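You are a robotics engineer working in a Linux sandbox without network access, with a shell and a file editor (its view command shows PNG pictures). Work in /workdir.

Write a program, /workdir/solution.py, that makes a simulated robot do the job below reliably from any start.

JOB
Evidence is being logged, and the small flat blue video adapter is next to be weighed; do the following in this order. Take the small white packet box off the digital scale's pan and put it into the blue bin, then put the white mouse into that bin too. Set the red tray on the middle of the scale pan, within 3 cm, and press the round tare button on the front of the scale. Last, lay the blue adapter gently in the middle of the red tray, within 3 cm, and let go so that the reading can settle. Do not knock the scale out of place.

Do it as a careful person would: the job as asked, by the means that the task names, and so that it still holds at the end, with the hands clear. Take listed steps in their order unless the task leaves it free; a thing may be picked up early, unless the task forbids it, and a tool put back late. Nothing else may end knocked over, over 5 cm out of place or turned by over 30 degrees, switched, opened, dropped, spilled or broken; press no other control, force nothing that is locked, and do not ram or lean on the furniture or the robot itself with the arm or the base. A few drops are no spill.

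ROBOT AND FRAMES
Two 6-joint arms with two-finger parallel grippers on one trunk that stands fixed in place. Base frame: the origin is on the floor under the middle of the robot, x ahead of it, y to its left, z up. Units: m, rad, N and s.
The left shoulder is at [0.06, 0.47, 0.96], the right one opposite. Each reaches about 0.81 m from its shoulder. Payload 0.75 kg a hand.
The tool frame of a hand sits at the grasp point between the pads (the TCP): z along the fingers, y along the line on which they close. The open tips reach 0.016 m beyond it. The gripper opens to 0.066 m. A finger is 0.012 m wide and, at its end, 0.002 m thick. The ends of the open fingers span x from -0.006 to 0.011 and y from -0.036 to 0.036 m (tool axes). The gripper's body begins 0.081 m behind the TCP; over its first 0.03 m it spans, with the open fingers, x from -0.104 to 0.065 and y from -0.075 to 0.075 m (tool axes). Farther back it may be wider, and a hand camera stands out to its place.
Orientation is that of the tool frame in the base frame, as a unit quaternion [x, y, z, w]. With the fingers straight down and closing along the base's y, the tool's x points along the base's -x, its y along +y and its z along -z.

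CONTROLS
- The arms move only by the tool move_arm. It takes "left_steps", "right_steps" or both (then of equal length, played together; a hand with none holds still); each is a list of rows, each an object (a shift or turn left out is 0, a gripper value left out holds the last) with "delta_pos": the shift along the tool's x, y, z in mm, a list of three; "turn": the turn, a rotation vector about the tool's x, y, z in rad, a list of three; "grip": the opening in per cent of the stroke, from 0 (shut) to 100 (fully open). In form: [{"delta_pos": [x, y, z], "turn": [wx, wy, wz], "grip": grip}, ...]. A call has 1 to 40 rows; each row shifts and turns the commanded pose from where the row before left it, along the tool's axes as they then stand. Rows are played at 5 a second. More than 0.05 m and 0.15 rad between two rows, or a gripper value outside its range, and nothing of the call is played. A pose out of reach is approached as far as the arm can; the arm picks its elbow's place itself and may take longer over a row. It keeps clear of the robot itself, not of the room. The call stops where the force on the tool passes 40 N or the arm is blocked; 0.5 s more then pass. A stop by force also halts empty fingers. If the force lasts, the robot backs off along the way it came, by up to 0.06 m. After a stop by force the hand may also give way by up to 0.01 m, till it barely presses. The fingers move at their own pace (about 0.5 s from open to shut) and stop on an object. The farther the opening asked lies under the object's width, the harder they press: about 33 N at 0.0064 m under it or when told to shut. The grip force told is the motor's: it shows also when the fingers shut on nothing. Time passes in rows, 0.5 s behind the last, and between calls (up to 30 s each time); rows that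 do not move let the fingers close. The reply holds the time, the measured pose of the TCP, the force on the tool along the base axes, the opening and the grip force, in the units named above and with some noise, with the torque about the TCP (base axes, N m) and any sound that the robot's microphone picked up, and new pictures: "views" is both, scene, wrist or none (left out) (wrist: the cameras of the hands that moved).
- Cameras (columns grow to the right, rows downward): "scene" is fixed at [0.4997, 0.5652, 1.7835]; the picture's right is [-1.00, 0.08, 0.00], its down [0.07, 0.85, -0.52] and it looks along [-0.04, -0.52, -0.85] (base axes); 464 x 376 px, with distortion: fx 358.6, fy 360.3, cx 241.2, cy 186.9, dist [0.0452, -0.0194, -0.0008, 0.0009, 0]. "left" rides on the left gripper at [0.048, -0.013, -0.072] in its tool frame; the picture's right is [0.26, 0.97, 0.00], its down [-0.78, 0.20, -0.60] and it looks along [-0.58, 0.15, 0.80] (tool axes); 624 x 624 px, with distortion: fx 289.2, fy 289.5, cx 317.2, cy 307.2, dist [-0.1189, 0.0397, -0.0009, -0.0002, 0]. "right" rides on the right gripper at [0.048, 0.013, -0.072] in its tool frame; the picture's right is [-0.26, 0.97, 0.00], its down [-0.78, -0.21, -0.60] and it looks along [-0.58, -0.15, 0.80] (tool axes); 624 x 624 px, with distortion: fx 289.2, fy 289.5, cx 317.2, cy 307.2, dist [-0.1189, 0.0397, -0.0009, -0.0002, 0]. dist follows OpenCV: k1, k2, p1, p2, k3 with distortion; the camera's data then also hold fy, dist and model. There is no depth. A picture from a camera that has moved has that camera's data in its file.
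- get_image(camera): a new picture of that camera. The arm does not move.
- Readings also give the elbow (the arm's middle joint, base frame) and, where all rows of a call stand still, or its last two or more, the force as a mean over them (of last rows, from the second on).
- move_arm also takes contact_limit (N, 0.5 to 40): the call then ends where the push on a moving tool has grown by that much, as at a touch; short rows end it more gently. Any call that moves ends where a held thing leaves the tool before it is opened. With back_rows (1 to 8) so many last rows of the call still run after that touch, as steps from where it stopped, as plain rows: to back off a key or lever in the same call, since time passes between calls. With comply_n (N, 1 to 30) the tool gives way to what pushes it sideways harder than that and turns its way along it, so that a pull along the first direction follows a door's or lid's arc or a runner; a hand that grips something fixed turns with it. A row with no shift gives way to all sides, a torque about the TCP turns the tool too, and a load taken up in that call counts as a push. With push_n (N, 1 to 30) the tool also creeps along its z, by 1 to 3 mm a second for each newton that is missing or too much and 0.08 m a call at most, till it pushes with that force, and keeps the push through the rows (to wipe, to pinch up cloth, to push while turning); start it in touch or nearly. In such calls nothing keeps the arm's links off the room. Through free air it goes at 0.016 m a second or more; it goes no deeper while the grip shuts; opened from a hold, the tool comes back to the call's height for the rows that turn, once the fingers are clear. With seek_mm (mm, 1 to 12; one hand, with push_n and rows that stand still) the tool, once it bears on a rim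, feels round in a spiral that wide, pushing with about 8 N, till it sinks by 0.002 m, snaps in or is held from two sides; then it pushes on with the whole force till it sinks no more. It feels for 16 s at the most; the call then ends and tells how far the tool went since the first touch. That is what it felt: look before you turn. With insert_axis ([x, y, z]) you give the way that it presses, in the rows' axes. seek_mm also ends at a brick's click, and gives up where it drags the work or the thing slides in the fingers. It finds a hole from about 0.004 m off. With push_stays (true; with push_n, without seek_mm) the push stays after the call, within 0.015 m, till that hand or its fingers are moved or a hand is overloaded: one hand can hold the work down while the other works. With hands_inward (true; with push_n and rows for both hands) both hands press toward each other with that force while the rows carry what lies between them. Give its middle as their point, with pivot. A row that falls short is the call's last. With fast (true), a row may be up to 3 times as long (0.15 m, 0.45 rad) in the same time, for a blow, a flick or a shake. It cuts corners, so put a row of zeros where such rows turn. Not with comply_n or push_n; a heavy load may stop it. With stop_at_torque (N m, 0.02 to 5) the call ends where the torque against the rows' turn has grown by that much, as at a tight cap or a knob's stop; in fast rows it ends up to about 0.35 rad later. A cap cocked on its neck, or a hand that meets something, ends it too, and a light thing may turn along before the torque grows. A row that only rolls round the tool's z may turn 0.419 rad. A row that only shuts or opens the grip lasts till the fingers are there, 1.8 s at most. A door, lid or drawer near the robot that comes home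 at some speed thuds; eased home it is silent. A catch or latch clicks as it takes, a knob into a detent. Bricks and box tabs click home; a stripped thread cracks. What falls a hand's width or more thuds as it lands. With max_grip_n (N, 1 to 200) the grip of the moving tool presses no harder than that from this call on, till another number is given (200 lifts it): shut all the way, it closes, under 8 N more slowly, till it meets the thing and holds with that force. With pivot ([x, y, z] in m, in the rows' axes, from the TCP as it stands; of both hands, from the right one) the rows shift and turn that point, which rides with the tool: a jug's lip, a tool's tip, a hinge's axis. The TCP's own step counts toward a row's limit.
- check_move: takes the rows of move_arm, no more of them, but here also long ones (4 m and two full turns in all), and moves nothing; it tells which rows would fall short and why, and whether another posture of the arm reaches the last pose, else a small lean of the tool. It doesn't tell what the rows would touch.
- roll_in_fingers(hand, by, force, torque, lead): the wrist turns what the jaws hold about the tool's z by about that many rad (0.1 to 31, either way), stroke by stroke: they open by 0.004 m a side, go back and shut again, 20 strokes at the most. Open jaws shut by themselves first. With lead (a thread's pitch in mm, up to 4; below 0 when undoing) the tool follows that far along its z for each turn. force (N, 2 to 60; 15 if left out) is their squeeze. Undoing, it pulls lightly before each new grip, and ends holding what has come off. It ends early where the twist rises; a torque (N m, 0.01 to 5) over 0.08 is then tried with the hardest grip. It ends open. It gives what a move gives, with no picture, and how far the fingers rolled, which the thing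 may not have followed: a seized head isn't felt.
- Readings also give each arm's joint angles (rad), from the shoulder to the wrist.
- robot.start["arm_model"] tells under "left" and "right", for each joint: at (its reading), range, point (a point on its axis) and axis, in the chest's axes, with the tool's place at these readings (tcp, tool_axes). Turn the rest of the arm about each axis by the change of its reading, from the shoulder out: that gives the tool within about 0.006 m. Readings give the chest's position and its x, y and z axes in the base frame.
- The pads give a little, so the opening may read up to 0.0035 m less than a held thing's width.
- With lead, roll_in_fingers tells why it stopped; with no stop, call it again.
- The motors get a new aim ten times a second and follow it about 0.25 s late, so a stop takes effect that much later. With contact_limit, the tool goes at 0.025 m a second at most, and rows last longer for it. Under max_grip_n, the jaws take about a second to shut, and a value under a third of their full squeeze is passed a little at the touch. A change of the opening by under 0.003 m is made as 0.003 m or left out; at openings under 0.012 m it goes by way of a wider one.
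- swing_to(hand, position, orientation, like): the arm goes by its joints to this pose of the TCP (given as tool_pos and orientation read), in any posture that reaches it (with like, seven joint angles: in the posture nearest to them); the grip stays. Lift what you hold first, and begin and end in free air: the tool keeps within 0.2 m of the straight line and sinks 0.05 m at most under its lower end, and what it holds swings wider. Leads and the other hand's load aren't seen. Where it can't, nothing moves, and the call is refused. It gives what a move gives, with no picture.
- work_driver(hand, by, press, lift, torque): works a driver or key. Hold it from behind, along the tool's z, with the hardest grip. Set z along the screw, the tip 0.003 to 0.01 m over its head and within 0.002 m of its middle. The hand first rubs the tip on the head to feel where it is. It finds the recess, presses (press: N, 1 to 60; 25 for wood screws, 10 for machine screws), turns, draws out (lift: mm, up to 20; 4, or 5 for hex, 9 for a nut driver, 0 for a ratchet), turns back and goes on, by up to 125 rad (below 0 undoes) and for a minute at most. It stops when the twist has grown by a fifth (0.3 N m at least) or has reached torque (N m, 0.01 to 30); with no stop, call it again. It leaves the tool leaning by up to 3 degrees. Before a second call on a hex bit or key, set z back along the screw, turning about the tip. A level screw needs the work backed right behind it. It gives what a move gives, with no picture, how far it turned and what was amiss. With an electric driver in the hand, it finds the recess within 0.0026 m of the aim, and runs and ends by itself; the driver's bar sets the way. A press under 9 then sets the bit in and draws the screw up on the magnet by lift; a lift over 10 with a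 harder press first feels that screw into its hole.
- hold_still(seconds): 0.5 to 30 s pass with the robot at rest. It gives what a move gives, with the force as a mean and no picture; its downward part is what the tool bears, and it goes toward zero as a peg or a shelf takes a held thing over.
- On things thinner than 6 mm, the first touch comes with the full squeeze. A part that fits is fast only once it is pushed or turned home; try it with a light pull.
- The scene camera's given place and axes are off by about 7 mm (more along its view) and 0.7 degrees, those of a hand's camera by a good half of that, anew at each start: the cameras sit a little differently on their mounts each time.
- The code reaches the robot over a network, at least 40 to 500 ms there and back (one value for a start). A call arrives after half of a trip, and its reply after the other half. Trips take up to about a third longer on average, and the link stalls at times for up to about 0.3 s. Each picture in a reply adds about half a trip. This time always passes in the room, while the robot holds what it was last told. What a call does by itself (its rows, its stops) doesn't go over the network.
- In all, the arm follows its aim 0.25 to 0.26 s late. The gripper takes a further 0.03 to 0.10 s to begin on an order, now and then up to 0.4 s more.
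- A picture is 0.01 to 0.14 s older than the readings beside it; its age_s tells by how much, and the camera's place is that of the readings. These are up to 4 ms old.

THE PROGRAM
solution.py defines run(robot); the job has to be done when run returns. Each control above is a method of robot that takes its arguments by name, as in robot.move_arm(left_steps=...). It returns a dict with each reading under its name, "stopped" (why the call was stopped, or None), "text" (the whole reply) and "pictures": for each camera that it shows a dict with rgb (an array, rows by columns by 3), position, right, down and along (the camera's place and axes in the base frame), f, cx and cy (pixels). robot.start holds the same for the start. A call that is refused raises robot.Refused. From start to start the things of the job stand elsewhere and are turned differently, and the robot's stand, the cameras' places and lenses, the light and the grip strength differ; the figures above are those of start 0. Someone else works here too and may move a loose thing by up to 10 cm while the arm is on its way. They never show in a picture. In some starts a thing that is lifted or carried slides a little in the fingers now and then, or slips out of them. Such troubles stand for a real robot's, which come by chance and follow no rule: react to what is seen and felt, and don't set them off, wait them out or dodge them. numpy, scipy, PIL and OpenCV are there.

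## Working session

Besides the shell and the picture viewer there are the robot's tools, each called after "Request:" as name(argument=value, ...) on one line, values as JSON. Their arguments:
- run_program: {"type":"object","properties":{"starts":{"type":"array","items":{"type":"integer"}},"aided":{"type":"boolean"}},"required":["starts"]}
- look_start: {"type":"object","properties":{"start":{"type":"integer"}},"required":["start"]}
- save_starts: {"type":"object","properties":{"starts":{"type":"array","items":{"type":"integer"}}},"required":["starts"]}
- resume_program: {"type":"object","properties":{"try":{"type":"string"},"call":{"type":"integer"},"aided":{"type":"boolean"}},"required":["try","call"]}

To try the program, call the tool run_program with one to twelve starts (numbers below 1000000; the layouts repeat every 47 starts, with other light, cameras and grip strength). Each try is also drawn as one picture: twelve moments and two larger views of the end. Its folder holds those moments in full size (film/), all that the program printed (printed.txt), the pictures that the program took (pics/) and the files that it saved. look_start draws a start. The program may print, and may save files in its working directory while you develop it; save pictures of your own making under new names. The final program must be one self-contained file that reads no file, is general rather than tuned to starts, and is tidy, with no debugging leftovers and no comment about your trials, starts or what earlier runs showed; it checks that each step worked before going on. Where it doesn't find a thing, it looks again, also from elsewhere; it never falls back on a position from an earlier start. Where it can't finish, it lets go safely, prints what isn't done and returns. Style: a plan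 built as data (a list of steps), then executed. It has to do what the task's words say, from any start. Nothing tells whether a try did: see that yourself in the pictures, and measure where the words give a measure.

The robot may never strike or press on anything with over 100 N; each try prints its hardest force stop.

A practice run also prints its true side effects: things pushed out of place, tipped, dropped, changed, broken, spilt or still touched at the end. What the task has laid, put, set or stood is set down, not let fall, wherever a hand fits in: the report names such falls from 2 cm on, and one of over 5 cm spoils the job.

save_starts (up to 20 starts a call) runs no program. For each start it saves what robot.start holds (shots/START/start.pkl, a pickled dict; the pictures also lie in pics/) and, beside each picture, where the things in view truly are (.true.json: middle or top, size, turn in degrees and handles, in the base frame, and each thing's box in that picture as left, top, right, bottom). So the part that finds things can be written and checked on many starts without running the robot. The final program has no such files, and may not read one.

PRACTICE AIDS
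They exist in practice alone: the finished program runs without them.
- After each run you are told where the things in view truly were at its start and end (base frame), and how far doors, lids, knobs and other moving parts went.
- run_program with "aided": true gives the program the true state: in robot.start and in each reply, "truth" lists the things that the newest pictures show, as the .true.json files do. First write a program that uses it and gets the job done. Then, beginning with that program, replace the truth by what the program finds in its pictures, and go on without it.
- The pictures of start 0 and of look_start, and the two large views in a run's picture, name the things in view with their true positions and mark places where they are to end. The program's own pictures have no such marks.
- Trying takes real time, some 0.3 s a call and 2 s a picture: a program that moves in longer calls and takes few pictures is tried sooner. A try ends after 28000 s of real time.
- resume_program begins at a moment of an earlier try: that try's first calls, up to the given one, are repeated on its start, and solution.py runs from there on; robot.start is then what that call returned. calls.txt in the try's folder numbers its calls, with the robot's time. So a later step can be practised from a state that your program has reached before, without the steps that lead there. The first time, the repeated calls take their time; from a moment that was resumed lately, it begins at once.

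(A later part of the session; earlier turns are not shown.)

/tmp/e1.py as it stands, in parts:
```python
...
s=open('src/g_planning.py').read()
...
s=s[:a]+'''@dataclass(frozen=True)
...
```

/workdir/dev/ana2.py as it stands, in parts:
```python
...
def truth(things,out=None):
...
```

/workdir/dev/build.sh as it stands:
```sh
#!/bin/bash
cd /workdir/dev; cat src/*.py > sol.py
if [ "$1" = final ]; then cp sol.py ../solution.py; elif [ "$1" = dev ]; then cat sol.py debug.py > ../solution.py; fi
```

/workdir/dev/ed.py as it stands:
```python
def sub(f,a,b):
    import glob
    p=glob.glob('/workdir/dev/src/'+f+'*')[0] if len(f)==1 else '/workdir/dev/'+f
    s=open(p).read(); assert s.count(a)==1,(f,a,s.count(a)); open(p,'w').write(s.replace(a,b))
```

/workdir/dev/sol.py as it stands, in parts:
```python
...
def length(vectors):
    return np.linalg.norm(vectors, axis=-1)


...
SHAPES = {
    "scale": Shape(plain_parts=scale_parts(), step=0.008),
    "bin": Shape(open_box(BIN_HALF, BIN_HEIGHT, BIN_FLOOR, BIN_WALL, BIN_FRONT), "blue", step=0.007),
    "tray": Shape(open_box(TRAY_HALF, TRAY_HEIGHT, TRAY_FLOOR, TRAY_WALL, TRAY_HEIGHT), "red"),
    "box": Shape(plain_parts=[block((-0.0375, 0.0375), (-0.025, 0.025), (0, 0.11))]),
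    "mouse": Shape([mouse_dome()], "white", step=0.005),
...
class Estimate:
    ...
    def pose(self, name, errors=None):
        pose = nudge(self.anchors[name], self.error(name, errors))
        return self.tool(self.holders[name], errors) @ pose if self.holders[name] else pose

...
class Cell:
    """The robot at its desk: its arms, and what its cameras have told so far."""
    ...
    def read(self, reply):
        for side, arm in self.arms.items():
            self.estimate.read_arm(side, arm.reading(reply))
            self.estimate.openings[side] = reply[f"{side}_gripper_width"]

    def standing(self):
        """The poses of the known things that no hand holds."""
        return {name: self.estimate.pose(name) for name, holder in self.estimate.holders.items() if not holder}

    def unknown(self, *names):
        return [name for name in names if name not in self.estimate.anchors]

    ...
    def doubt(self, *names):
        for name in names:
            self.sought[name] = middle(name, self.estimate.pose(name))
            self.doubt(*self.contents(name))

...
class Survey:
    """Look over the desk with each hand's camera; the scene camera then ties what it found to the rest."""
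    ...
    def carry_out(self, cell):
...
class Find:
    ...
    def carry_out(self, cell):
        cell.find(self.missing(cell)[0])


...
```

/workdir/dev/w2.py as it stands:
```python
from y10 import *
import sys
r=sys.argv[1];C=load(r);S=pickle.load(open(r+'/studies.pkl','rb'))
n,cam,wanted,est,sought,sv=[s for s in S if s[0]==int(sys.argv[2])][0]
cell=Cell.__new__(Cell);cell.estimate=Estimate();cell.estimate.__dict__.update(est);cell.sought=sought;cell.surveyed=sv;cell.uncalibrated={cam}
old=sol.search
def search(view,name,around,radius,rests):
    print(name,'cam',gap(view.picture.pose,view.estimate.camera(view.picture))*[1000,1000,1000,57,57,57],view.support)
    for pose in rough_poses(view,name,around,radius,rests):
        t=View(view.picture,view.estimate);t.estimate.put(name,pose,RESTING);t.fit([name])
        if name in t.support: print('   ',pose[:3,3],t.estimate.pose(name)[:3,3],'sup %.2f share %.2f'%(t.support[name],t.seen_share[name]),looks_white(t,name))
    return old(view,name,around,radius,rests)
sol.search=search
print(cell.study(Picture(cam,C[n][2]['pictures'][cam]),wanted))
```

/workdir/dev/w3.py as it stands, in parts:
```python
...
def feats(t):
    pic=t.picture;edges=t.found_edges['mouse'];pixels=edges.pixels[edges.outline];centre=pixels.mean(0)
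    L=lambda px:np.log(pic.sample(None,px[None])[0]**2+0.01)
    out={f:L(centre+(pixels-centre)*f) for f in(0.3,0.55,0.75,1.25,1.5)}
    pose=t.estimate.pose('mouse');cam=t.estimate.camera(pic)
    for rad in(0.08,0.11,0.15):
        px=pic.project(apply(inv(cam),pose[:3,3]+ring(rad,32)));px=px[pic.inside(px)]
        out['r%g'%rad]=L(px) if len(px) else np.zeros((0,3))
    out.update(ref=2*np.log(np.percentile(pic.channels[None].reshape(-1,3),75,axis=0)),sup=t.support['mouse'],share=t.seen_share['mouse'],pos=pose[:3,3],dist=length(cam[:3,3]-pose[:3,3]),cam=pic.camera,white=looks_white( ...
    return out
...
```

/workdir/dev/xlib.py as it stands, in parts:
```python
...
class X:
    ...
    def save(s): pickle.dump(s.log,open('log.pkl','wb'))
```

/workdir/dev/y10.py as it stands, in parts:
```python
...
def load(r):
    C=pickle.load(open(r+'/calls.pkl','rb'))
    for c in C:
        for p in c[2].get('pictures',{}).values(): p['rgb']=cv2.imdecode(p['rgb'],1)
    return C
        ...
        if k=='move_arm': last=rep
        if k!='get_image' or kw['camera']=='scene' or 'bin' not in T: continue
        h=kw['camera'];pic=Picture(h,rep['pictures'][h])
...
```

Request:
run_program(starts=[125,172,219,201,203,207,208,211,212,213,215,216], aided=true)

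```text
start 125: the program ran to its end; ended at 431 s after 143 calls; force stops 0; side effects: none; picture: runs/019_start125/film.png
truly, at the start (base frame, m): screen wipes box middle [0.51, 0.24, 1.0], turned 180.0 degrees; parts bin middle [0.604, -0.054, 0.885], turned 5.0 degrees; mouse middle [0.367, 0.065, 0.857], turned 144.0 degrees; reject tray middle [0.401, -0.104, 0.852], turned 180.0 degrees; parcel scale pan top [0.51, 0.31, 0.945], turned -90.0 degrees; parcel scale tare button middle [0.346, 0.25, 0.904], slid to -0.0 (shut 0.0, open 0.002); video adapter middle [0.534, 0.514, 0.848], turned -109.0 degrees; parcel scale middle [0.49, 0.31, 1.05], turned -90.0 degrees; tied power cable middle [0.64, -0.6, 1.199], turned -175.0 degrees; mouse middle [0.52, -0.4, 0.857], turned -95.0 degrees; desktop computer middle [0.675, -0.6, 1.015], turned -90.0 degrees
truly, at the end (base frame, m): screen wipes box middle [0.584, -0.015, 0.899], turned 137.0 degrees; parts bin middle [0.605, -0.055, 0.885], turned 5.0 degrees; mouse middle [0.616, -0.088, 0.861], turned 143.0 degrees; reject tray middle [0.515, 0.307, 0.957], turned 166.0 degrees; parcel scale pan top [0.51, 0.31, 0.945], turned -90.0 degrees; video adapter middle [0.516, 0.309, 0.956], turned -13.0 degrees; parcel scale middle [0.49, 0.31, 1.05], turned -90.0 degrees; mouse middle [0.52, -0.4, 0.857], turned -95.0 degrees; tied power cable middle [0.64, -0.6, 1.199], turned -175.0 degrees; desktop computer middle [0.675, -0.6, 1.015], turned -90.0 degrees
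truly, parts that move: parcel scale tare button slides from 0 (shut) to 2 (open) mm: -0 at the start, -0 to 2 on the way, -0 at the end; second near repair desk laptop lid turns from 0 (shut) to 130 (open) degrees: -0 at the start, -0 to -0 on the way, -0 at the end
put the adapter into the tray: the adapter slipped out of the fingers

start 172: the program ran to its end; ended at 433 s after 137 calls; force stops 0; side effects: none; picture: runs/019_start172/film.png
truly, at the start (base frame, m): screen wipes box middle [0.51, 0.24, 1.0], turned 180.0 degrees; parts bin middle [0.604, -0.054, 0.885], turned 5.0 degrees; mouse middle [0.367, 0.065, 0.857], turned 144.0 degrees; reject tray middle [0.401, -0.104, 0.852], turned 180.0 degrees; parcel scale pan top [0.51, 0.31, 0.945], turned -90.0 degrees; parcel scale tare button middle [0.346, 0.25, 0.904], slid to -0.0 (shut 0.0, open 0.002); video adapter middle [0.534, 0.514, 0.848], turned -109.0 degrees; parcel scale middle [0.49, 0.31, 1.05], turned -90.0 degrees; tied power cable middle [0.64, -0.6, 1.199], turned -175.0 degrees; mouse middle [0.52, -0.4, 0.857], turned -95.0 degrees; desktop computer middle [0.675, -0.6, 1.015], turned -90.0 degrees
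truly, at the end (base frame, m): screen wipes box middle [0.584, -0.014, 0.899], turned 145.0 degrees; parts bin middle [0.604, -0.054, 0.885], turned 5.0 degrees; mouse middle [0.619, -0.097, 0.861], turned 144.0 degrees; reject tray middle [0.514, 0.309, 0.957], turned -112.0 degrees; parcel scale pan top [0.51, 0.31, 0.945], turned -90.0 degrees; parcel scale tare button middle [0.346, 0.25, 0.904], slid to -0.0 (shut 0.0, open 0.002); video adapter middle [0.516, 0.309, 0.956], turned -19.0 degrees; parcel scale middle [0.49, 0.31, 1.05], turned -90.0 degrees; mouse middle [0.52, -0.4, 0.857], turned -95.0 degrees; tied power cable middle [0.64, -0.6, 1.199], turned -175.0 degrees; desktop computer middle [0.675, -0.6, 1.015], turned -90.0 degrees
truly, parts that move: parcel scale tare button slides from 0 (shut) to 2 (open) mm: -0 at the start, -0 to 2 on the way, -0 at the end; second near repair desk laptop lid turns from 0 (shut) to 130 (open) degrees: -0 at the start, -0 to -0 on the way, -0 at the end
put the tray on the scale: the tray is not where it was

start 219: the program ran to its end; ended at 384 s after 126 calls; force stops 0; side effects: none; picture: runs/019_start219/film.png
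truly, at the start (base frame, m): screen wipes box middle [0.51, 0.24, 1.0], turned 180.0 degrees; parts bin middle [0.604, -0.054, 0.885], turned 5.0 degrees; mouse middle [0.367, 0.065, 0.857], turned 144.0 degrees; reject tray middle [0.401, -0.104, 0.852], turned 180.0 degrees; parcel scale pan top [0.51, 0.31, 0.945], turned -90.0 degrees; parcel scale tare button middle [0.346, 0.25, 0.904], slid to -0.0 (shut 0.0, open 0.002); video adapter middle [0.534, 0.514, 0.848], turned -109.0 degrees; parcel scale middle [0.49, 0.31, 1.05], turned -90.0 degrees; tied power cable middle [0.64, -0.6, 1.199], turned -175.0 degrees; mouse middle [0.52, -0.4, 0.857], turned -95.0 degrees; desktop computer middle [0.675, -0.6, 1.015], turned -90.0 degrees
truly, at the end (base frame, m): screen wipes box middle [0.578, -0.019, 0.899], turned 165.0 degrees; parts bin middle [0.605, -0.055, 0.885], turned 5.0 degrees; mouse middle [0.619, -0.088, 0.861], turned 146.0 degrees; reject tray middle [0.514, 0.309, 0.957], turned 165.0 degrees; parcel scale pan top [0.51, 0.31, 0.945], turned -90.0 degrees; parcel scale tare button middle [0.346, 0.25, 0.904], slid to -0.0 (shut 0.0, open 0.002); video adapter middle [0.514, 0.307, 0.956], turned -92.0 degrees; parcel scale middle [0.49, 0.31, 1.05], turned -90.0 degrees; mouse middle [0.52, -0.4, 0.857], turned -95.0 degrees; tied power cable middle [0.64, -0.6, 1.199], turned -175.0 degrees; desktop computer middle [0.675, -0.6, 1.015], turned -90.0 degrees
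truly, parts that move: parcel scale tare button slides from 0 (shut) to 2 (open) mm: -0 at the start, -0 to 2 on the way, -0 at the end; second near repair desk laptop lid turns from 0 (shut) to 130 (open) degrees: -0 at the start, -0 to -0 on the way, -0 at the end
put the mouse into the bin: the mouse is not where it was

start 201: the program ran to its end; ended at 324 s after 125 calls; force stops 0; side effects: none; picture: runs/019_start201/film.png
truly, at the start (base frame, m): screen wipes box middle [0.51, 0.04, 1.0], turned 180.0 degrees; parts bin middle [0.602, -0.198, 0.885], turned 0.0 degrees; mouse middle [0.402, -0.151, 0.857], turned 149.0 degrees; reject tray middle [0.41, -0.368, 0.852], turned 180.0 degrees; parcel scale pan top [0.51, 0.11, 0.945], turned -90.0 degrees; parcel scale tare button middle [0.346, 0.05, 0.904], slid to -0.0 (shut 0.0, open 0.002); video adapter middle [0.552, 0.366, 0.848], turned -108.0 degrees; parcel scale middle [0.49, 0.11, 1.05], turned -90.0 degrees
truly, at the end (base frame, m): screen wipes box middle [0.611, -0.148, 0.899], turned -89.0 degrees; parts bin middle [0.602, -0.198, 0.885], turned 0.0 degrees; mouse middle [0.602, -0.24, 0.861], turned 144.0 degrees; reject tray middle [0.51, 0.111, 0.957], turned -68.0 degrees; parcel scale pan top [0.51, 0.11, 0.945], turned -90.0 degrees; parcel scale tare button middle [0.346, 0.05, 0.904], slid to -0.0 (shut 0.0, open 0.002); video adapter middle [0.51, 0.11, 0.956], turned -68.0 degrees; note pad middle [0.45, 0.7, 0.87], turned -160.0 degrees; mouse middle [0.52, -0.6, 0.857], turned -95.0 degrees; second near repair desk laptop lid middle [0.57, 0.67, 0.864], turned to -0.0 degrees (shut 0.0, open 130.0); laptop middle [0.57, 0.67, 0.849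], turned -176.0 degrees; laptop power adapter middle [0.63, 0.66, 0.887], turned -172.0 degrees
truly, parts that move: parcel scale tare button slides from 0 (shut) to 2 (open) mm: -0 at the start, -0 to 2 on the way, -0 at the end; second near repair desk laptop lid turns from 0 (shut) to 130 (open) degrees: -0 at the start, -0 to -0 on the way, -0 at the end

start 203: the program ran to its end; ended at 349 s after 139 calls; force stops 0; side effects: none; picture: runs/019_start203/film.png
truly, at the start (base frame, m): screen wipes box middle [0.51, 0.04, 1.0], turned 180.0 degrees; parts bin middle [0.58, -0.17, 0.885], turned -180.0 degrees; mouse middle [0.431, -0.147, 0.857], turned 155.0 degrees; reject tray middle [0.431, -0.327, 0.852], turned -180.0 degrees; parcel scale tare button middle [0.346, 0.05, 0.904], slid to -0.0 (shut 0.0, open 0.002); video adapter middle [0.477, 0.446, 0.848], turned -110.0 degrees; note pad middle [0.45, 0.7, 0.87], turned -160.0 degrees; parcel scale middle [0.49, 0.11, 1.05], turned -90.0 degrees; second near repair desk laptop lid middle [0.57, 0.67, 0.864], turned to -0.0 degrees (shut 0.0, open 130.0); laptop middle [0.57, 0.67, 0.849], turned -176.0 degrees; laptop power adapter middle [0.63, 0.66, 0.887], turned -172.0 degrees
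truly, at the end (base frame, m): screen wipes box middle [0.566, -0.118, 0.899], turned -92.0 degrees; parts bin middle [0.58, -0.17, 0.885], turned 180.0 degrees; mouse middle [0.578, -0.212, 0.861], turned -157.0 degrees; reject tray middle [0.512, 0.11, 0.957], turned -115.0 degrees; parcel scale pan top [0.51, 0.11, 0.945], turned -90.0 degrees; parcel scale tare button middle [0.346, 0.05, 0.904], slid to -0.0 (shut 0.0, open 0.002); video adapter middle [0.513, 0.111, 0.956], turned -115.0 degrees; note pad middle [0.45, 0.7, 0.87], turned -160.0 degrees; mouse middle [0.52, -0.6, 0.857], turned -95.0 degrees; second near repair desk laptop lid middle [0.57, 0.67, 0.864], turned to -0.0 degrees (shut 0.0, open 130.0); laptop middle [0.57, 0.67, 0.849], turned -176.0 degrees; laptop power adapter middle [0.63, 0.66, 0.887], turned -172.0 degrees
truly, parts that move: parcel scale tare button slides from 0 (shut) to 2 (open) mm: -0 at the start, -0 to 2 on the way, -0 at the end; second near repair desk laptop lid turns from 0 (shut) to 130 (open) degrees: -0 at the start, -0 to -0 on the way, -0 at the end
put the mouse into the bin: the mouse is not where it was
put the adapter into the tray: the adapter slipped out of the fingers

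start 207: the program ran to its end; ended at 377 s after 129 calls; force stops 0; side effects: none; picture: runs/019_start207/film.png
truly, at the start (base frame, m): screen wipes box middle [0.51, 0.04, 1.0], turned 180.0 degrees; parts bin middle [0.61, -0.188, 0.885], turned 165.0 degrees; mouse middle [0.37, -0.234, 0.857], turned 84.0 degrees; reject tray middle [0.413, -0.364, 0.852], turned 180.0 degrees; parcel scale pan top [0.51, 0.11, 0.945], turned -90.0 degrees; parcel scale tare button middle [0.346, 0.05, 0.904], slid to -0.0 (shut 0.0, open 0.002); video adapter middle [0.56, 0.359, 0.848], turned -144.0 degrees; parcel scale middle [0.49, 0.11, 1.05], turned -90.0 degrees
truly, at the end (base frame, m): screen wipes box middle [0.661, -0.154, 0.899], turned -105.0 degrees; parts bin middle [0.61, -0.188, 0.885], turned 165.0 degrees; mouse middle [0.586, -0.213, 0.861], turned -105.0 degrees; reject tray middle [0.506, 0.114, 0.957], turned -113.0 degrees; parcel scale pan top [0.51, 0.11, 0.945], turned -90.0 degrees; parcel scale tare button middle [0.346, 0.05, 0.904], slid to -0.0 (shut 0.0, open 0.002); video adapter middle [0.505, 0.112, 0.956], turned -113.0 degrees; note pad middle [0.45, 0.7, 0.87], turned -160.0 degrees; mouse middle [0.52, -0.6, 0.857], turned -95.0 degrees; second near repair desk laptop lid middle [0.57, 0.67, 0.864], turned to -0.0 degrees (shut 0.0, open 130.0); laptop middle [0.57, 0.67, 0.849], turned -176.0 degrees; laptop power adapter middle [0.63, 0.66, 0.887], turned -172.0 degrees
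truly, parts that move: parcel scale tare button slides from 0 (shut) to 2 (open) mm: -0 at the start, -0 to 2 on the way, -0 at the end; second near repair desk laptop lid turns from 0 (shut) to 130 (open) degrees: -0 at the start, -0 to -0 on the way, -0 at the end
put the box into the bin: the box is not where it was

start 208: the program ran to its end; ended at 354 s after 124 calls; force stops 0; side effects: none; picture: runs/019_start208/film.png
truly, at the start (base frame, m): screen wipes box middle [0.51, 0.04, 1.0], turned 180.0 degrees; parts bin middle [0.614, -0.191, 0.885], turned 5.0 degrees; mouse middle [0.413, -0.217, 0.857], turned -136.0 degrees; reject tray middle [0.42, -0.38, 0.852], turned 180.0 degrees; parcel scale pan top [0.51, 0.11, 0.945], turned -90.0 degrees; parcel scale tare button middle [0.346, 0.05, 0.904], slid to -0.0 (shut 0.0, open 0.002); video adapter middle [0.516, 0.369, 0.848], turned 8.0 degrees; note pad middle [0.45, 0.7, 0.87], turned -160.0 degrees; parcel scale middle [0.49, 0.11, 1.05], turned -90.0 degrees; second near repair desk laptop lid middle [0.57, 0.67, 0.864], turned to -0.0 degrees (shut 0.0, open 130.0); laptop middle [0.57, 0.67, 0.849], turned -176.0 degrees; laptop power adapter middle [0.63, 0.66, 0.887], turned -172.0 degrees
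truly, at the end (base frame, m): screen wipes box middle [0.587, -0.146, 0.899], turned -83.0 degrees; parts bin middle [0.614, -0.191, 0.885], turned 5.0 degrees; mouse middle [0.619, -0.234, 0.861], turned -24.0 degrees; reject tray middle [0.508, 0.112, 0.957], turned 115.0 degrees; parcel scale pan top [0.51, 0.11, 0.945], turned -90.0 degrees; parcel scale tare button middle [0.346, 0.05, 0.904], slid to -0.0 (shut 0.0, open 0.002); video adapter middle [0.51, 0.113, 0.956], turned 116.0 degrees; mouse middle [0.52, -0.6, 0.857], turned -95.0 degrees
truly, parts that move: parcel scale tare button slides from 0 (shut) to 2 (open) mm: -0 at the start, -0 to 2 on the way, -0 at the end; second near repair desk laptop lid turns from 0 (shut) to 130 (open) degrees: -0 at the start, -0 to -0 on the way, -0 at the end

start 211: the program ran to its end; ended at 357 s after 128 calls; force stops 0; side effects: none; picture: runs/019_start211/film.png
truly, at the start (base frame, m): screen wipes box middle [0.51, -0.06, 1.0], turned 180.0 degrees; parts bin middle [0.627, -0.335, 0.885], turned 176.0 degrees; mouse middle [0.462, -0.207, 0.857], turned 93.0 degrees; reject tray middle [0.439, -0.513, 0.852], turned 180.0 degrees; parcel scale pan top [0.51, 0.01, 0.945], turned -90.0 degrees; parcel scale tare button middle [0.346, -0.05, 0.904], slid to -0.0 (shut 0.0, open 0.002); video adapter middle [0.501, 0.298, 0.848], turned -95.0 degrees; parcel scale middle [0.49, 0.01, 1.05], turned -90.0 degrees
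truly, at the end (base frame, m): screen wipes box middle [0.653, -0.395, 0.899], turned 166.0 degrees; parts bin middle [0.627, -0.335, 0.885], turned 176.0 degrees; mouse middle [0.619, -0.287, 0.861], turned 53.0 degrees; reject tray middle [0.511, 0.013, 0.957], turned -152.0 degrees; parcel scale pan top [0.51, 0.01, 0.945], turned -90.0 degrees; parcel scale tare button middle [0.346, -0.05, 0.904], slid to -0.0 (shut 0.0, open 0.002); video adapter middle [0.51, 0.01, 0.956], turned -152.0 degrees; note pad middle [0.45, 0.6, 0.87], turned -160.0 degrees; second near repair desk laptop lid middle [0.57, 0.57, 0.864], turned to -0.0 degrees (shut 0.0, open 130.0); laptop middle [0.57, 0.57, 0.849], turned -176.0 degrees; laptop power adapter middle [0.63, 0.56, 0.887], turned -172.0 degrees
truly, parts that move: parcel scale tare button slides from 0 (shut) to 2 (open) mm: -0 at the start, -0 to 2 on the way, -0 at the end; second near repair desk laptop lid turns from 0 (shut) to 130 (open) degrees: -0 at the start, -0 to -0 on the way, -0 at the end
put the tray on the scale: the tray is not where it was

start 212: the program ran to its end; ended at 317 s after 121 calls; force stops 2, the hardest at 40 N; side effects: none; picture: runs/019_start212/film.png
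truly, at the start (base frame, m): screen wipes box middle [0.51, 0.04, 1.0], turned 180.0 degrees; parts bin middle [0.608, -0.27, 0.885], turned -10.0 degrees; mouse middle [0.328, -0.15, 0.857], turned -93.0 degrees; reject tray middle [0.409, -0.345, 0.852], turned 180.0 degrees; parcel scale pan top [0.51, 0.11, 0.945], turned -90.0 degrees; parcel scale tare button middle [0.346, 0.05, 0.904], slid to -0.0 (shut 0.0, open 0.002); video adapter middle [0.424, 0.444, 0.848], turned 127.0 degrees; note pad middle [0.45, 0.7, 0.87], turned -160.0 degrees; second near repair desk laptop lid middle [0.57, 0.67, 0.864], turned to -0.0 degrees (shut 0.0, open 130.0); laptop middle [0.57, 0.67, 0.849], turned -176.0 degrees; parcel scale middle [0.49, 0.11, 1.05], turned -90.0 degrees; laptop power adapter middle [0.63, 0.66, 0.887], turned -172.0 degrees
truly, at the end (base frame, m): screen wipes box middle [0.634, -0.223, 0.899], turned -101.0 degrees; parts bin middle [0.608, -0.27, 0.885], turned -10.0 degrees; mouse middle [0.618, -0.313, 0.861], turned -48.0 degrees; reject tray middle [0.511, 0.108, 0.957], turned -115.0 degrees; parcel scale pan top [0.51, 0.11, 0.945], turned -90.0 degrees; parcel scale tare button middle [0.346, 0.05, 0.904], slid to -0.0 (shut 0.0, open 0.002); video adapter middle [0.512, 0.106, 0.956], turned 66.0 degrees; mouse middle [0.52, -0.6, 0.857], turned -95.0 degrees; second near repair desk laptop lid middle [0.57, 0.67, 0.864], turned to -0.0 degrees (shut 0.0, open 130.0)
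truly, parts that move: parcel scale tare button slides from 0 (shut) to 2 (open) mm: -0 at the start, -0 to 2 on the way, -0 at the end; second near repair desk laptop lid turns from 0 (shut) to 130 (open) degrees: -0 at the start, -0 to -0 on the way, -0 at the end

start 213: the program ran to its end; ended at 330 s after 118 calls; force stops 0; side effects: none; picture: runs/019_start213/film.png
truly, at the start (base frame, m): screen wipes box middle [0.51, 0.04, 1.0], turned 180.0 degrees; parts bin middle [0.58, -0.17, 0.885], turned 180.0 degrees; mouse middle [0.353, -0.176, 0.857], turned 62.0 degrees; reject tray middle [0.398, -0.298, 0.852], turned 180.0 degrees; parcel scale pan top [0.51, 0.11, 0.945], turned -90.0 degrees; parcel scale tare button middle [0.346, 0.05, 0.904], slid to -0.0 (shut 0.0, open 0.002); video adapter middle [0.433, 0.324, 0.848], turned 33.0 degrees; parcel scale middle [0.49, 0.11, 1.05], turned -90.0 degrees
truly, at the end (base frame, m): screen wipes box middle [0.615, -0.123, 0.899], turned -110.0 degrees; parts bin middle [0.58, -0.17, 0.885], turned 180.0 degrees; mouse middle [0.57, -0.212, 0.861], turned -170.0 degrees; reject tray middle [0.51, 0.108, 0.957], turned -115.0 degrees; parcel scale pan top [0.51, 0.11, 0.945], turned -90.0 degrees; parcel scale tare button middle [0.346, 0.05, 0.904], slid to -0.0 (shut 0.0, open 0.002); video adapter middle [0.511, 0.107, 0.956], turned 65.0 degrees; mouse middle [0.52, -0.6, 0.857], turned -95.0 degrees
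truly, parts that move: parcel scale tare button slides from 0 (shut) to 2 (open) mm: -0 at the start, -0 to 2 on the way, -0 at the end; second near repair desk laptop lid turns from 0 (shut) to 130 (open) degrees: -0 at the start, -0 to -0 on the way, -0 at the end

start 215: the program ran to its end; ended at 350 s after 118 calls; force stops 0; side effects: none; picture: runs/019_start215/film.png
truly, at the start (base frame, m): screen wipes box middle [0.51, 0.04, 1.0], turned 180.0 degrees; parts bin middle [0.612, -0.268, 0.885], turned -165.0 degrees; mouse middle [0.355, -0.124, 0.857], turned -41.0 degrees; reject tray middle [0.395, -0.282, 0.852], turned 180.0 degrees; parcel scale pan top [0.51, 0.11, 0.945], turned -90.0 degrees; parcel scale tare button middle [0.346, 0.05, 0.904], slid to -0.0 (shut 0.0, open 0.002); video adapter middle [0.455, 0.396, 0.848], turned -82.0 degrees; note pad middle [0.45, 0.7, 0.87], turned -160.0 degrees; parcel scale middle [0.49, 0.11, 1.05], turned -90.0 degrees; second near repair desk laptop lid middle [0.57, 0.67, 0.864], turned to -0.0 degrees (shut 0.0, open 130.0); laptop middle [0.57, 0.67, 0.849], turned -176.0 degrees; laptop power adapter middle [0.63, 0.66, 0.887], turned -172.0 degrees
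truly, at the end (base frame, m): screen wipes box middle [0.624, -0.219, 0.899], turned 145.0 degrees; parts bin middle [0.612, -0.268, 0.885], turned -165.0 degrees; mouse middle [0.603, -0.302, 0.861], turned -49.0 degrees; reject tray middle [0.511, 0.108, 0.957], turned -116.0 degrees; parcel scale pan top [0.51, 0.11, 0.945], turned -90.0 degrees; parcel scale tare button middle [0.346, 0.05, 0.904], slid to -0.0 (shut 0.0, open 0.002); video adapter middle [0.512, 0.109, 0.956], turned -116.0 degrees; mouse middle [0.52, -0.6, 0.857], turned -95.0 degrees; second near repair desk laptop lid middle [0.57, 0.67, 0.864], turned to -0.0 degrees (shut 0.0, open 130.0)
truly, parts that move: parcel scale tare button slides from 0 (shut) to 2 (open) mm: -0 at the start, -0 to 2 on the way, -0 at the end; second near repair desk laptop lid turns from 0 (shut) to 130 (open) degrees: -0 at the start, -0 to -0 on the way, -0 at the end

start 216: the program ran to its end; ended at 311 s after 116 calls; force stops 0; side effects: none; picture: runs/019_start216/film.png
truly, at the start (base frame, m): screen wipes box middle [0.51, 0.04, 1.0], turned 180.0 degrees; parts bin middle [0.616, -0.235, 0.885], turned -80.0 degrees; mouse middle [0.353, -0.115, 0.857], turned -85.0 degrees; reject tray middle [0.402, -0.234, 0.852], turned -180.0 degrees; parcel scale pan top [0.51, 0.11, 0.945], turned -90.0 degrees; parcel scale tare button middle [0.346, 0.05, 0.904], slid to -0.0 (shut 0.0, open 0.002); video adapter middle [0.499, 0.388, 0.848], turned 163.0 degrees; note pad middle [0.45, 0.7, 0.87], turned -160.0 degrees; parcel scale middle [0.49, 0.11, 1.05], turned -90.0 degrees; second near repair desk laptop lid middle [0.57, 0.67, 0.864], turned to -0.0 degrees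 (shut 0.0, open 130.0); laptop middle [0.57, 0.67, 0.849], turned -176.0 degrees; laptop power adapter middle [0.63, 0.66, 0.887], turned -172.0 degrees
truly, at the end (base frame, m): screen wipes box middle [0.665, -0.226, 0.899], turned -178.0 degrees; parts bin middle [0.616, -0.235, 0.885], turned -80.0 degrees; mouse middle [0.575, -0.237, 0.861], turned -43.0 degrees; reject tray middle [0.51, 0.11, 0.957], turned -116.0 degrees; parcel scale pan top [0.51, 0.11, 0.945], turned -90.0 degrees; parcel scale tare button middle [0.346, 0.05, 0.904], slid to -0.0 (shut 0.0, open 0.002); video adapter middle [0.512, 0.11, 0.956], turned 64.0 degrees; mouse middle [0.52, -0.6, 0.857], turned -95.0 degrees
truly, parts that move: parcel scale tare button slides from 0 (shut) to 2 (open) mm: -0 at the start, -0 to 2 on the way, -0 at the end; second near repair desk laptop lid turns from 0 (shut) to 130 (open) degrees: -0 at the start, -0 to -0 on the way, -0 at the end
```

```bash
cd /workdir/runs; for r in 019_*; do echo "== $r"; grep -B1 SETBACK $r/dbg.txt | grep -v "^--" | sed 's/| [01][?!]* [0-9.]*\/[0-9.]*//g' | cut -c1-210; grep "look \(left\|right\) \['mouse'\]" $r/dbg.txt | grep -o "^#[0-9]*\|mou[?!]* [0-9./]*" | tr '\n' ' '; echo; done
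```

```text
== 019_start125
   #117 STOP ['stopped in row 40 (left hand): the held thing left the tool; the commanded pose is now the measured one']
SETBACK the adapter slipped out of the fingers
#15 #16 #19 mou 0.95/1.0 #21 mou 0.99/1.0 #49 mou 0.96/1.0 #52 mou 0.93/1.0 #72 mou 0.88/1.0 
== 019_start172
#81 look left ['tray'] 3.2s | sca? 1.00/0.0 (5 4 0 y0) | box 1.00/0.4 (7 4 0 y1) | bin 1.00/0.2 (6 4 -0 y1) | tra 0.90/0.6 (7 3 0 y0)  
SETBACK the tray is not where it was
#10 #11 #14 #17 #21 #24 #27 mou 1.00/1.0 #29 mou 1.00/1.0 #56 mou 0.97/1.0 #59 mou 0.90/1.0 #77 mou 0.93/1.0 
== 019_start201
#16 mou 1.00/1.0 #44 mou 0.90/1.0 #47 mou 0.89/1.0 #65 mou 0.90/1.0 
== 019_start203
#40 look right ['mouse'] 1.4s | sca 0.92/0.3 (5 -6 0 y-0) | box? 1.00/0.1 (6 -4 0 y-1) | mou 0.93/1.0 (1 -5 1 y1) | bin 0.92/0.4 (2 -8 -0 y-1)  
SETBACK the mouse is not where it was
   #113 STOP ['stopped in row 6 (left hand): the held thing left the tool; the commanded pose is now the measured one']
SETBACK the adapter slipped out of the fingers
#14 mou 0.99/1.0 #40 mou 0.93/1.0 #42 mou 0.93/1.0 #45 mou 0.86/1.0 #67 mou 0.99/1.0 
== 019_start207
#35 look right ['box'] 0.5s | sca 0.91/0.6 (1 2 0 y-0) | box? 1.00/0.2 (2 -1 -0 y-0)  
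SETBACK the box is not where it was
#11 mou 1.00/1.0 #39 mou 0.91/1.0 #42 mou 0.82/1.0 #63 mou 0.98/1.0 
== 019_start208
#14 mou 1.00/1.0 #42 mou 0.92/1.0 #45 mou 0.94/1.0 #63 mou 0.97/1.0 
== 019_start211
#69 look right ['tray'] 1.4s | tra 0.99/0.6 (12 5 -1 y-1)  
SETBACK the tray is not where it was
#12 mou 1.00/1.0 #43 mou 0.98/1.0 #46 mou 0.91/1.0 #66 mou 0.94/1.0 
== 019_start212
#11 mou 1.00/1.0 #36 mou 0.94/1.0 #39 mou 0.88/1.0 #56 mou 0.95/1.0 
== 019_start213
#11 mou 1.00/1.0 #36 mou 0.98/1.0 #39 mou 0.92/1.0 #58 mou 0.98/1.0 
== 019_start215
#11 mou 1.00/1.0 #37 mou 0.95/1.0 #40 mou 0.89/1.0 #58 mou 0.98/1.0 
== 019_start216
#11 mou 1.00/1.0 #37 mou 0.94/1.0 #40 mou 0.93/1.0 #57 mou 0.95/1.0 
== 019_start219
#44 look right ['mouse'] 6.2s | sca 0.96/0.5 (2 6 -0 y0) | bin? 1.00/0.1 (4 5 0 y0) | mou 0.92/1.0 (5 5 1 y2)  
SETBACK the mouse is not where it was
#12 #13 #17 mou 0.98/1.0 #44 mou 0.92/1.0 #46 mou 0.91/1.0 #49 mou 0.88/1.0 #67 mou 0.93/0.8 
```

```bash
cd /workdir/runs/019_start172 && grep "look" dbg.txt | head -24 | sed 's/| [01][?!]* [0-9.]*\/[0-9.]*//g' | cut -c1-200; python3 -c "
from PIL import Image
fs=['v004','v011','v014','v017','v012','v027']
im=Image.new('RGB',(1872,1248))
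for i,f in enumerate(fs):
    a=Image.open(f+'.jpg')
    if a.size[0]<600: a=a.resize((624,506))
    im.paste(a,(624*(i%3),624*(i//3)))
im.resize((1560,1040)).save('/tmp/m.png')"; cd /workdir/dev; sed -i "s/looks_white(t,'mouse')/t.looks_white('mouse')/" w1.py w3.py; sed -i "s/looks_white(t,name)/t.looks_white(name)/" w2.py; OMP_NUM_THREADS=1 python3 w1.py ../runs/019_start172 14
```

```text
#0 look scene ['scale', 'box'] 2.6s | sca 1.00/1.0 (14 1 -0 y0) | box 1.00/1.0 (16 -3 -0 y0)
#3 look scene [] 0.3s | sca 1.00/0.8 (14 -0 -0 y0) | box 1.00/0.6 (16 -4 -0 y1)
#4 look right ['bin', 'tray', 'mouse'] 6.8s | sca? 1.00/0.1 (14 -0 -0 y0) | bin 0.97/0.5 (31 -11 -0 y-4) | tra 1.00/0.8 (23 -1 0 y-3)  
#5 look scene [] 0.3s | sca 1.00/0.8 (18 1 -0 y0) | box 1.00/0.7 (20 -3 -0 y1) | bin? 1.00/0.1 (19 -0 -0 y-2)
#6 look left ['adapter'] 1.8s | sca 0.99/0.8 (13 2 0 y0) | ada 1.00/1.0 (11 3 -0 y1)  
#7 look scene [] 0.4s | sca 1.00/0.8 (13 2 -0 y0) | box 1.00/0.5 (16 -2 -0 y1) | ada 1.00/1.0 (11 3 -0 y0)
#9 look right ['bin'] 0.9s | sca? 0.59/0.1 (10 2 -0 y0) | bin 1.00/0.8 (9 2 0 y-1) | tra? 1.00/0.2 (9 5 0 y-1)  
#10 look left ['mouse'] 4.4s | sca 0.98/0.8 (10 3 0 y0) | ada 1.00/1.0 (9 2 -0 y1)  
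#11 look right ['mouse'] 4.7s | sca? 1.00/0.1 (9 1 -0 y0) | bin 1.00/0.9 (7 6 0 y-0) | tra? 1.00/0.2 (6 8 0 y-0)  
#12 look scene ['mouse'] 4.6s | sca 1.00/0.8 (9 2 -0 y0) | box 1.00/0.5 (12 -3 -0 y1) | ada 1.00/1.0 (9 2 -0 y0)
#14 look right ['mouse'] 4.9s | sca 0.99/0.5 (9 1 -0 y0) | box? 0.23/0.3 (12 -3 -0 y1) | bin 0.95/0.8 (8 5 -0 y-0) | tra 1.00/1.0 (7 7 1 y-1)  
#15 look scene ['mouse'] 4.2s | sca 1.00/0.8 (9 1 -0 y0) | box 1.00/0.6 (12 -4 -0 y1) | ada 1.00/1.0 (8 2 -0 y-0)
#17 look right ['mouse'] 4.1s | bin 0.80/0.8 (9 5 -0 y-0) | tra 0.99/0.4 (8 7 1 y-0)  
#18 look scene ['mouse'] 4.6s | sca 1.00/0.8 (9 1 -0 y0) | box 1.00/0.6 (12 -3 -0 y1) | ada 1.00/1.0 (8 2 -0 y-0)
#21 look left ['mouse'] 6.5s | sca 0.98/0.5 (9 2 0 y0) | ada 1.00/0.6 (8 2 -0 y-1)  
#22 look scene ['mouse'] 4.2s | sca 1.00/0.9 (8 2 -0 y0) | box 1.00/0.4 (11 -2 -0 y1) | tra 1.00/0.3 (7 5 1 y1) | ada 1.00/1.0 (8 3 -0 y-1)
#24 look left ['mouse'] 6.9s | sca 0.96/0.4 (5 4 -0 y-0) | box 1.00/1.0 (6 2 -0 y-1) | bin 0.99/0.7 (7 5 0 y0) | tra 0.98/0.2 (6 6 0 y-0) | ada 1.00/1.0 (4 5 -0 y-1)  
#25 look scene ['mouse'] 4.3s | sca 0.99/0.8 (5 4 0 y0) | box 1.00/0.9 (6 1 0 y-1) | bin? 0.93/0.1 (6 5 0 y1) | ada 1.00/1.0 (4 5 -0 y-1)
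#27 look left ['mouse'] 5.9s | sca? 1.00/0.2 (5 4 -0 y-0) | box 1.00/0.3 (5 3 -0 y-0) | bin 1.00/0.7 (6 3 -0 y1) | tra 1.00/1.0 (6 3 1 y0) | mou 1.00/1.0 (5 2 1 y-0)  
#29 look left ['mouse'] 0.6s | sca 0.96/0.2 (5 4 -0 y-0) | box? 1.00/0.1 (5 2 -0 y-0) | bin 0.99/0.7 (8 3 0 y1) | tra 0.96/1.0 (6 2 1 y0) | mou 1.00/1.0 (6 2 1 y0)  
#31 look left ['box'] 1.0s | sca 0.98/0.5 (5 4 0 y-0) | box 1.00/0.8 (5 3 -0 y-0) | bin 1.00/0.3 (8 3 -0 y0)  
#34 look left ['box'] 1.0s | sca 0.98/0.5 (5 4 0 y0) | box 0.99/0.8 (5 3 0 y-1) | bin 0.97/0.3 (8 3 -0 y-0)  
#41 look left [] 0.6s | sca 0.98/0.4 (5 4 0 y0) | box 1.00/0.8 (6 3 0 y-1 t0/0) | bin 1.00/0.3 (8 3 -0 y-1)  
#43 look left ['bin'] 1.6s | box 1.00/0.8 (7 3 0 y-0 t1/1) | bin 0.92/0.4 (6 4 -0 y0)  
# 4 right
    [0.404 0.075 0.84 ] sup 0.89 share 1.00 r-b 0.09 g-ar 0.43 light 0.41  outer r-b 0.35 True
    [0.402 0.074 0.84 ] sup 0.85 share 1.00 r-b 0.07 g-ar 0.57 light 0.53  outer r-b 0.35 True
    [0.402 0.09  0.84 ] sup 0.69 share 1.00 r-b 0.07 g-ar 0.63 light 0.50  outer r-b 0.32 True
    [0.402 0.09  0.84 ] sup 0.75 share 1.00 r-b 0.04 g-ar 0.63 light 0.52  outer r-b 0.33 True
    [0.417 0.082 0.84 ] sup 0.62 share 1.00 r-b 0.10 g-ar 0.44 light 0.37  outer r-b 0.35 True
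    [ 0.84  -0.195  0.84 ] sup 0.84 share 1.00 r-b 0.05 g-ar -0.09 light -0.85  outer r-b 0.07 False
# 10 left
    [0.846 0.187 0.84 ] sup 0.77 share 0.67 r-b 0.29 g-ar 0.78 light -0.11  outer r-b 0.34 True
    [0.846 0.189 0.84 ] sup 0.65 share 0.64 r-b 0.29 g-ar 0.45 light -0.11  outer r-b 0.29 True
    [0.836 0.163 0.84 ] sup 0.73 share 0.56 r-b 0.30 g-ar 0.60 light -0.11  outer r-b 0.26 True
    [0.363 0.737 0.84 ] sup 0.59 share 0.61 r-b 0.25 g-ar 1.24 light 0.12  outer r-b 0.13 False
    [0.837 0.167 0.84 ] sup 0.77 share 0.55 r-b 0.30 g-ar 0.52 light -0.11  outer r-b 0.27 True
    [0.365 0.749 0.84 ] sup 0.60 share 0.55 r-b 0.24 g-ar 1.10 light 0.13  outer r-b 0.11 False
# 11 right
    [ 0.839 -0.281  0.84 ] sup 0.76 share 1.00 r-b 0.06 g-ar 0.31 light -0.62  outer r-b 0.11 False
    [ 0.835 -0.274  0.84 ] sup 0.87 share 1.00 r-b 0.08 g-ar 0.21 light -0.60  outer r-b 0.05 False
    [0.825 0.032 0.84 ] sup 0.68 share 0.56 r-b 0.31 g-ar 0.79 light 0.10  outer r-b 0.23 False
    [0.826 0.031 0.84 ] sup 0.67 share 0.52 r-b 0.31 g-ar 1.00 light 0.10  outer r-b 0.24 False
    [ 0.841 -0.226  0.84 ] sup 0.84 share 0.80 r-b 0.07 g-ar 0.15 light -0.69  outer r-b 0.05 False
    [ 0.839 -0.226  0.84 ] sup 0.85 share 0.78 r-b 0.06 g-ar 0.13 light -0.66  outer r-b 0.06 False
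# 12 scene
    [ 0.739 -0.278  0.84 ] sup 0.54 share 0.43 r-b 0.35 g-ar 0.14 light -0.08  outer r-b 0.33 False
    [ 0.717 -0.266  0.84 ] sup 0.18 share 0.39 r-b 0.36 g-ar 0.04 light -0.07  outer r-b 0.37 False
# 14 right
    [0.835 0.02  0.84 ] sup 0.58 share 0.76 r-b 0.31 g-ar 0.71 light -0.03  outer r-b 0.03 False
    [0.834 0.021 0.84 ] sup 0.61 share 0.72 r-b 0.31 g-ar 0.79 light -0.03  outer r-b 0.29 False
    [0.836 0.031 0.84 ] sup 0.56 share 0.81 r-b 0.32 g-ar 0.82 light -0.02  outer r-b 0.25 False
    [0.839 0.034 0.84 ] sup 0.53 share 0.89 r-b 0.33 g-ar 0.77 light -0.01  outer r-b 0.24 False
    [0.84  0.036 0.84 ] sup 0.53 share 0.88 r-b 0.33 g-ar 0.78 light -0.00  outer r-b 0.19 False
    [0.632 0.337 0.945] sup 0.62 share 0.42 r-b 0.30 g-ar 0.26 light 0.13  outer r-b 0.28 True
```

View /tmp/m.png

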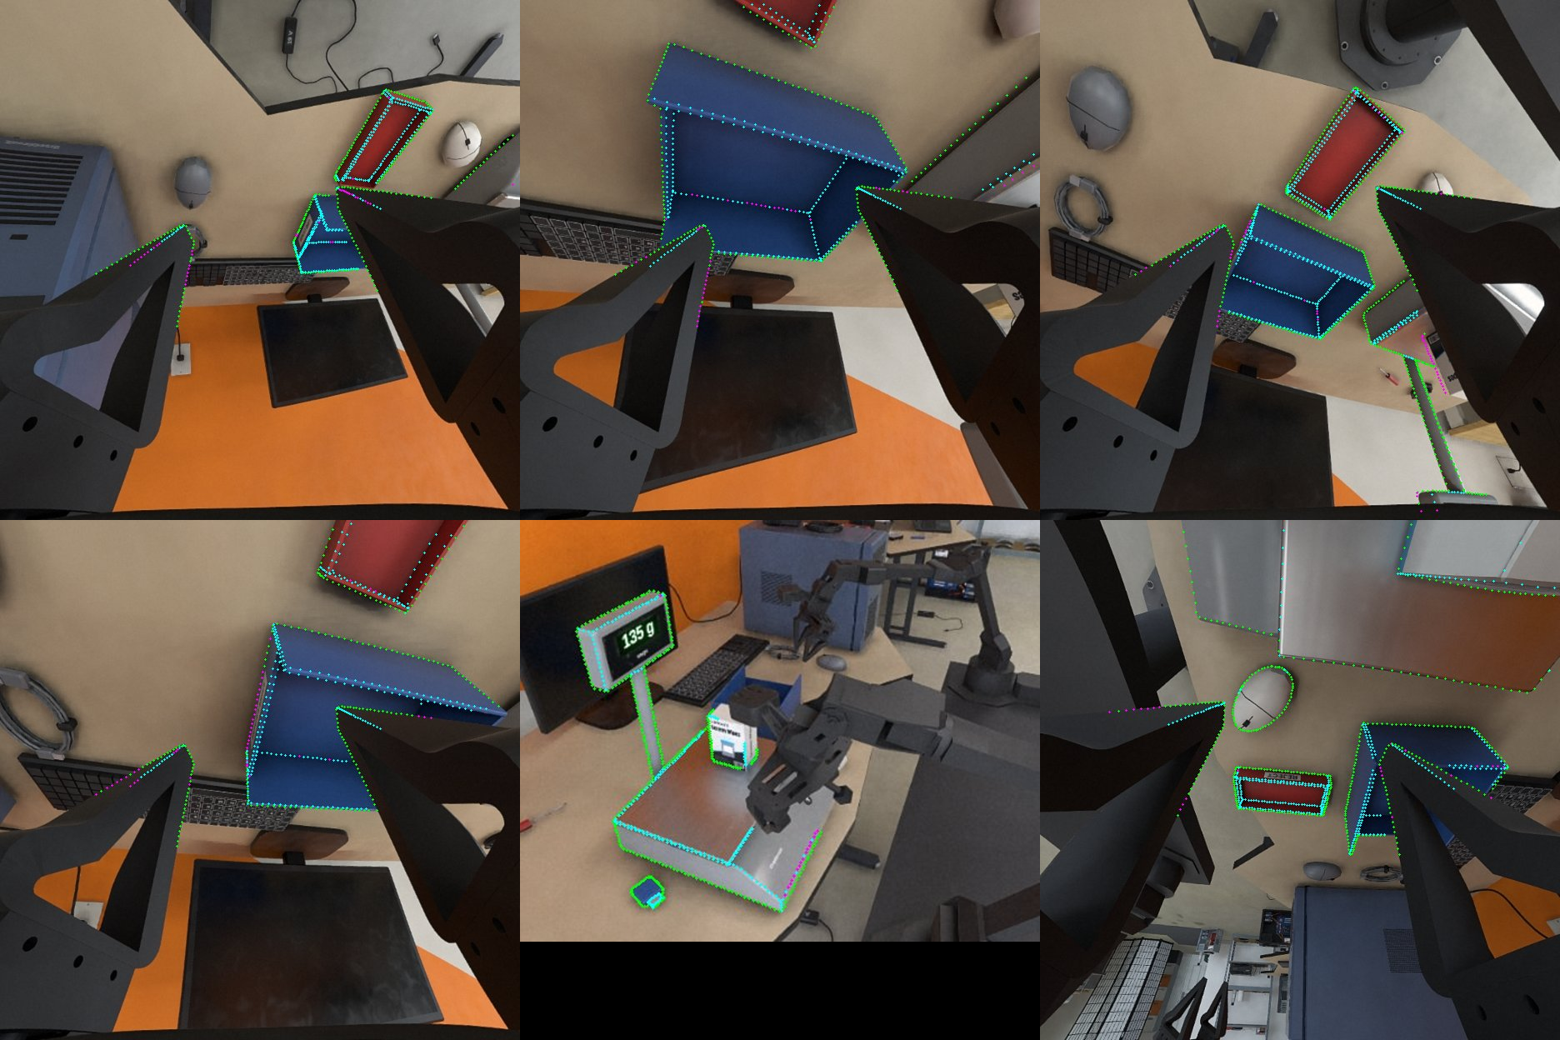

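```bash
cd /workdir/dev && python3 - <<'E'
from ed import sub
sub('j','''        cell.look("scene")
        cell.doubt(*{"bin", "mouse"} & set(cell.standing()))
''','''        cell.look("scene")
        if missed := cell.unknown("bin", "tray", "mouse"):  # the camera's place is known better by now
            cell.look("right", missed)
        cell.doubt(*{"bin", "mouse"} & set(cell.standing()))
''')
E
bash build.sh final; cat > w7.py <<'E'
from y10 import *
import os
from multiprocessing import Pool
class R:
    Refused=KeyError
    def get_image(s,camera): return s.reps[camera]
def one(r):
    sol.RANDOM=np.random.default_rng(1)
    C=load(r);T={}
    for c in C[:20]: truth(c[2].get('truth') or [],T)
    truth(C[0][2]['truth'],T)
    rob=R();rob.start=C[0][2];cell=Cell(rob)
    first=[i for i,c in enumerate(C) if c[0]=='get_image'];nsur=first.index(next(i for i in first if C[i][1]['camera']=='left'))+1
    for i in range(1,first[0]): cell.read(C[i][2])
    rob.reps={C[i][1]['camera']:C[i][2] for i in first[:nsur]};cell.park=lambda s:None
    log=[];old=cell.look
    def look(cam,w=()): log.append('%s%s'%(cam[0],''.join(x[0] for x in w).upper()));return old(cam,w)
    cell.look=look;Survey().carry_out(cell);e=cell.estimate
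    return '%s %s missing %s '%(r[8:],' '.join(log),cell.unknown(*SHAPES))+' '.join('%s %.0f'%(n[:3],1000*length((e.pose(n)-T[n])[:2,3])) for n in e.anchors if n in T)
with Pool(2) as p: print('\n'.join(p.map(one,sorted(glob.glob('../runs/019_*')+glob.glob('../runs/016_*')),1)))
E
OMP_NUM_THREADS=1 timeout 570 python3 w7.py
```

```text
016_start1 sB rBTM s lA s missing [] sca 13 box 12 bin 13 tra 10 mou 9 ada 16
016_start2 s rBTM s lA s missing [] sca 4 box 6 bin 7 tra 7 mou 5 ada 4
016_start3 s rBTM s lA s missing [] sca 8 box 8 bin 12 tra 10 mou 9 ada 6
016_start4 s rBTM s lA s missing [] sca 5 box 5 bin 6 tra 5 mou 3 ada 4
016_start40 sB rBTM s lA s missing [] sca 11 box 9 bin 13 tra 10 mou 13 ada 12
016_start41 s rBTM s lA s missing [] sca 5 box 8 bin 9 tra 10 mou 9 ada 2
016_start42 s rBTM s lA s missing [] sca 12 box 12 bin 16 tra 13 mou 13 ada 11
016_start43 s rBTM s lA s missing [] sca 5 box 6 bin 7 tra 6 mou 5 ada 20
016_start44 s rBTM s lA s missing [] sca 5 box 5 bin 7 tra 3 mou 4 ada 6
016_start46 s rBTM s lA s missing ['adapter'] sca 8 box 10 bin 13 tra 13 mou 9
016_start5 s rBTM s lA s missing [] sca 7 box 5 bin 7 tra 6 mou 2 ada 8
016_start8 s rBTM s lA s missing [] sca 8 box 7 bin 5 tra 4 mou 4 ada 12
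019_start125 s rBTM s lA s rBM missing ['bin'] sca 3 box 4 tra 4 ada 4 mou 9
019_start172 s rBTM s lA s rM missing [] sca 13 box 16 bin 14 tra 9 ada 12 mou 16
019_start201 s rBTM s lA s rB missing ['bin'] sca 5 box 6 tra 6 mou 4 ada 5
019_start203 s rBTM s lA s rB missing ['bin'] sca 9 box 8 tra 6 mou 6 ada 10
019_start207 s rBTM s lA s missing [] sca 6 box 5 bin 7 tra 4 mou 5 ada 9
019_start208 s rBTM s lA s rB missing ['bin'] sca 5 box 5 tra 10 mou 12 ada 5
019_start211 s rBTM s lA s missing ['adapter'] sca 7 box 7 bin 4 tra 1 mou 8
019_start212 s rBTM s lA s missing [] sca 5 box 5 bin 8 tra 5 mou 4 ada 3
019_start213 s rBTM s lA s missing [] sca 7 box 7 bin 8 tra 6 mou 4 ada 8
019_start215 s rBTM s lA s missing [] sca 4 box 5 bin 11 tra 7 mou 5 ada 4
019_start216 s rBTM s lA s missing [] sca 5 box 7 bin 8 tra 5 mou 4 ada 3
019_start219 s rBTM s lA s rBM missing [] sca 2 box 2 tra 2 ada 3 bin 10 mou 9
```

```bash
cd /workdir && cmp dev/sol.py solution.py && grep -c "truth\|pickle" solution.py; awk 'length>120{print FILENAME": "FNR}' solution.py; cp solution.py dev/old/final_b.py; cp -r dev/src dev/old/src_e
```

```text
0
```

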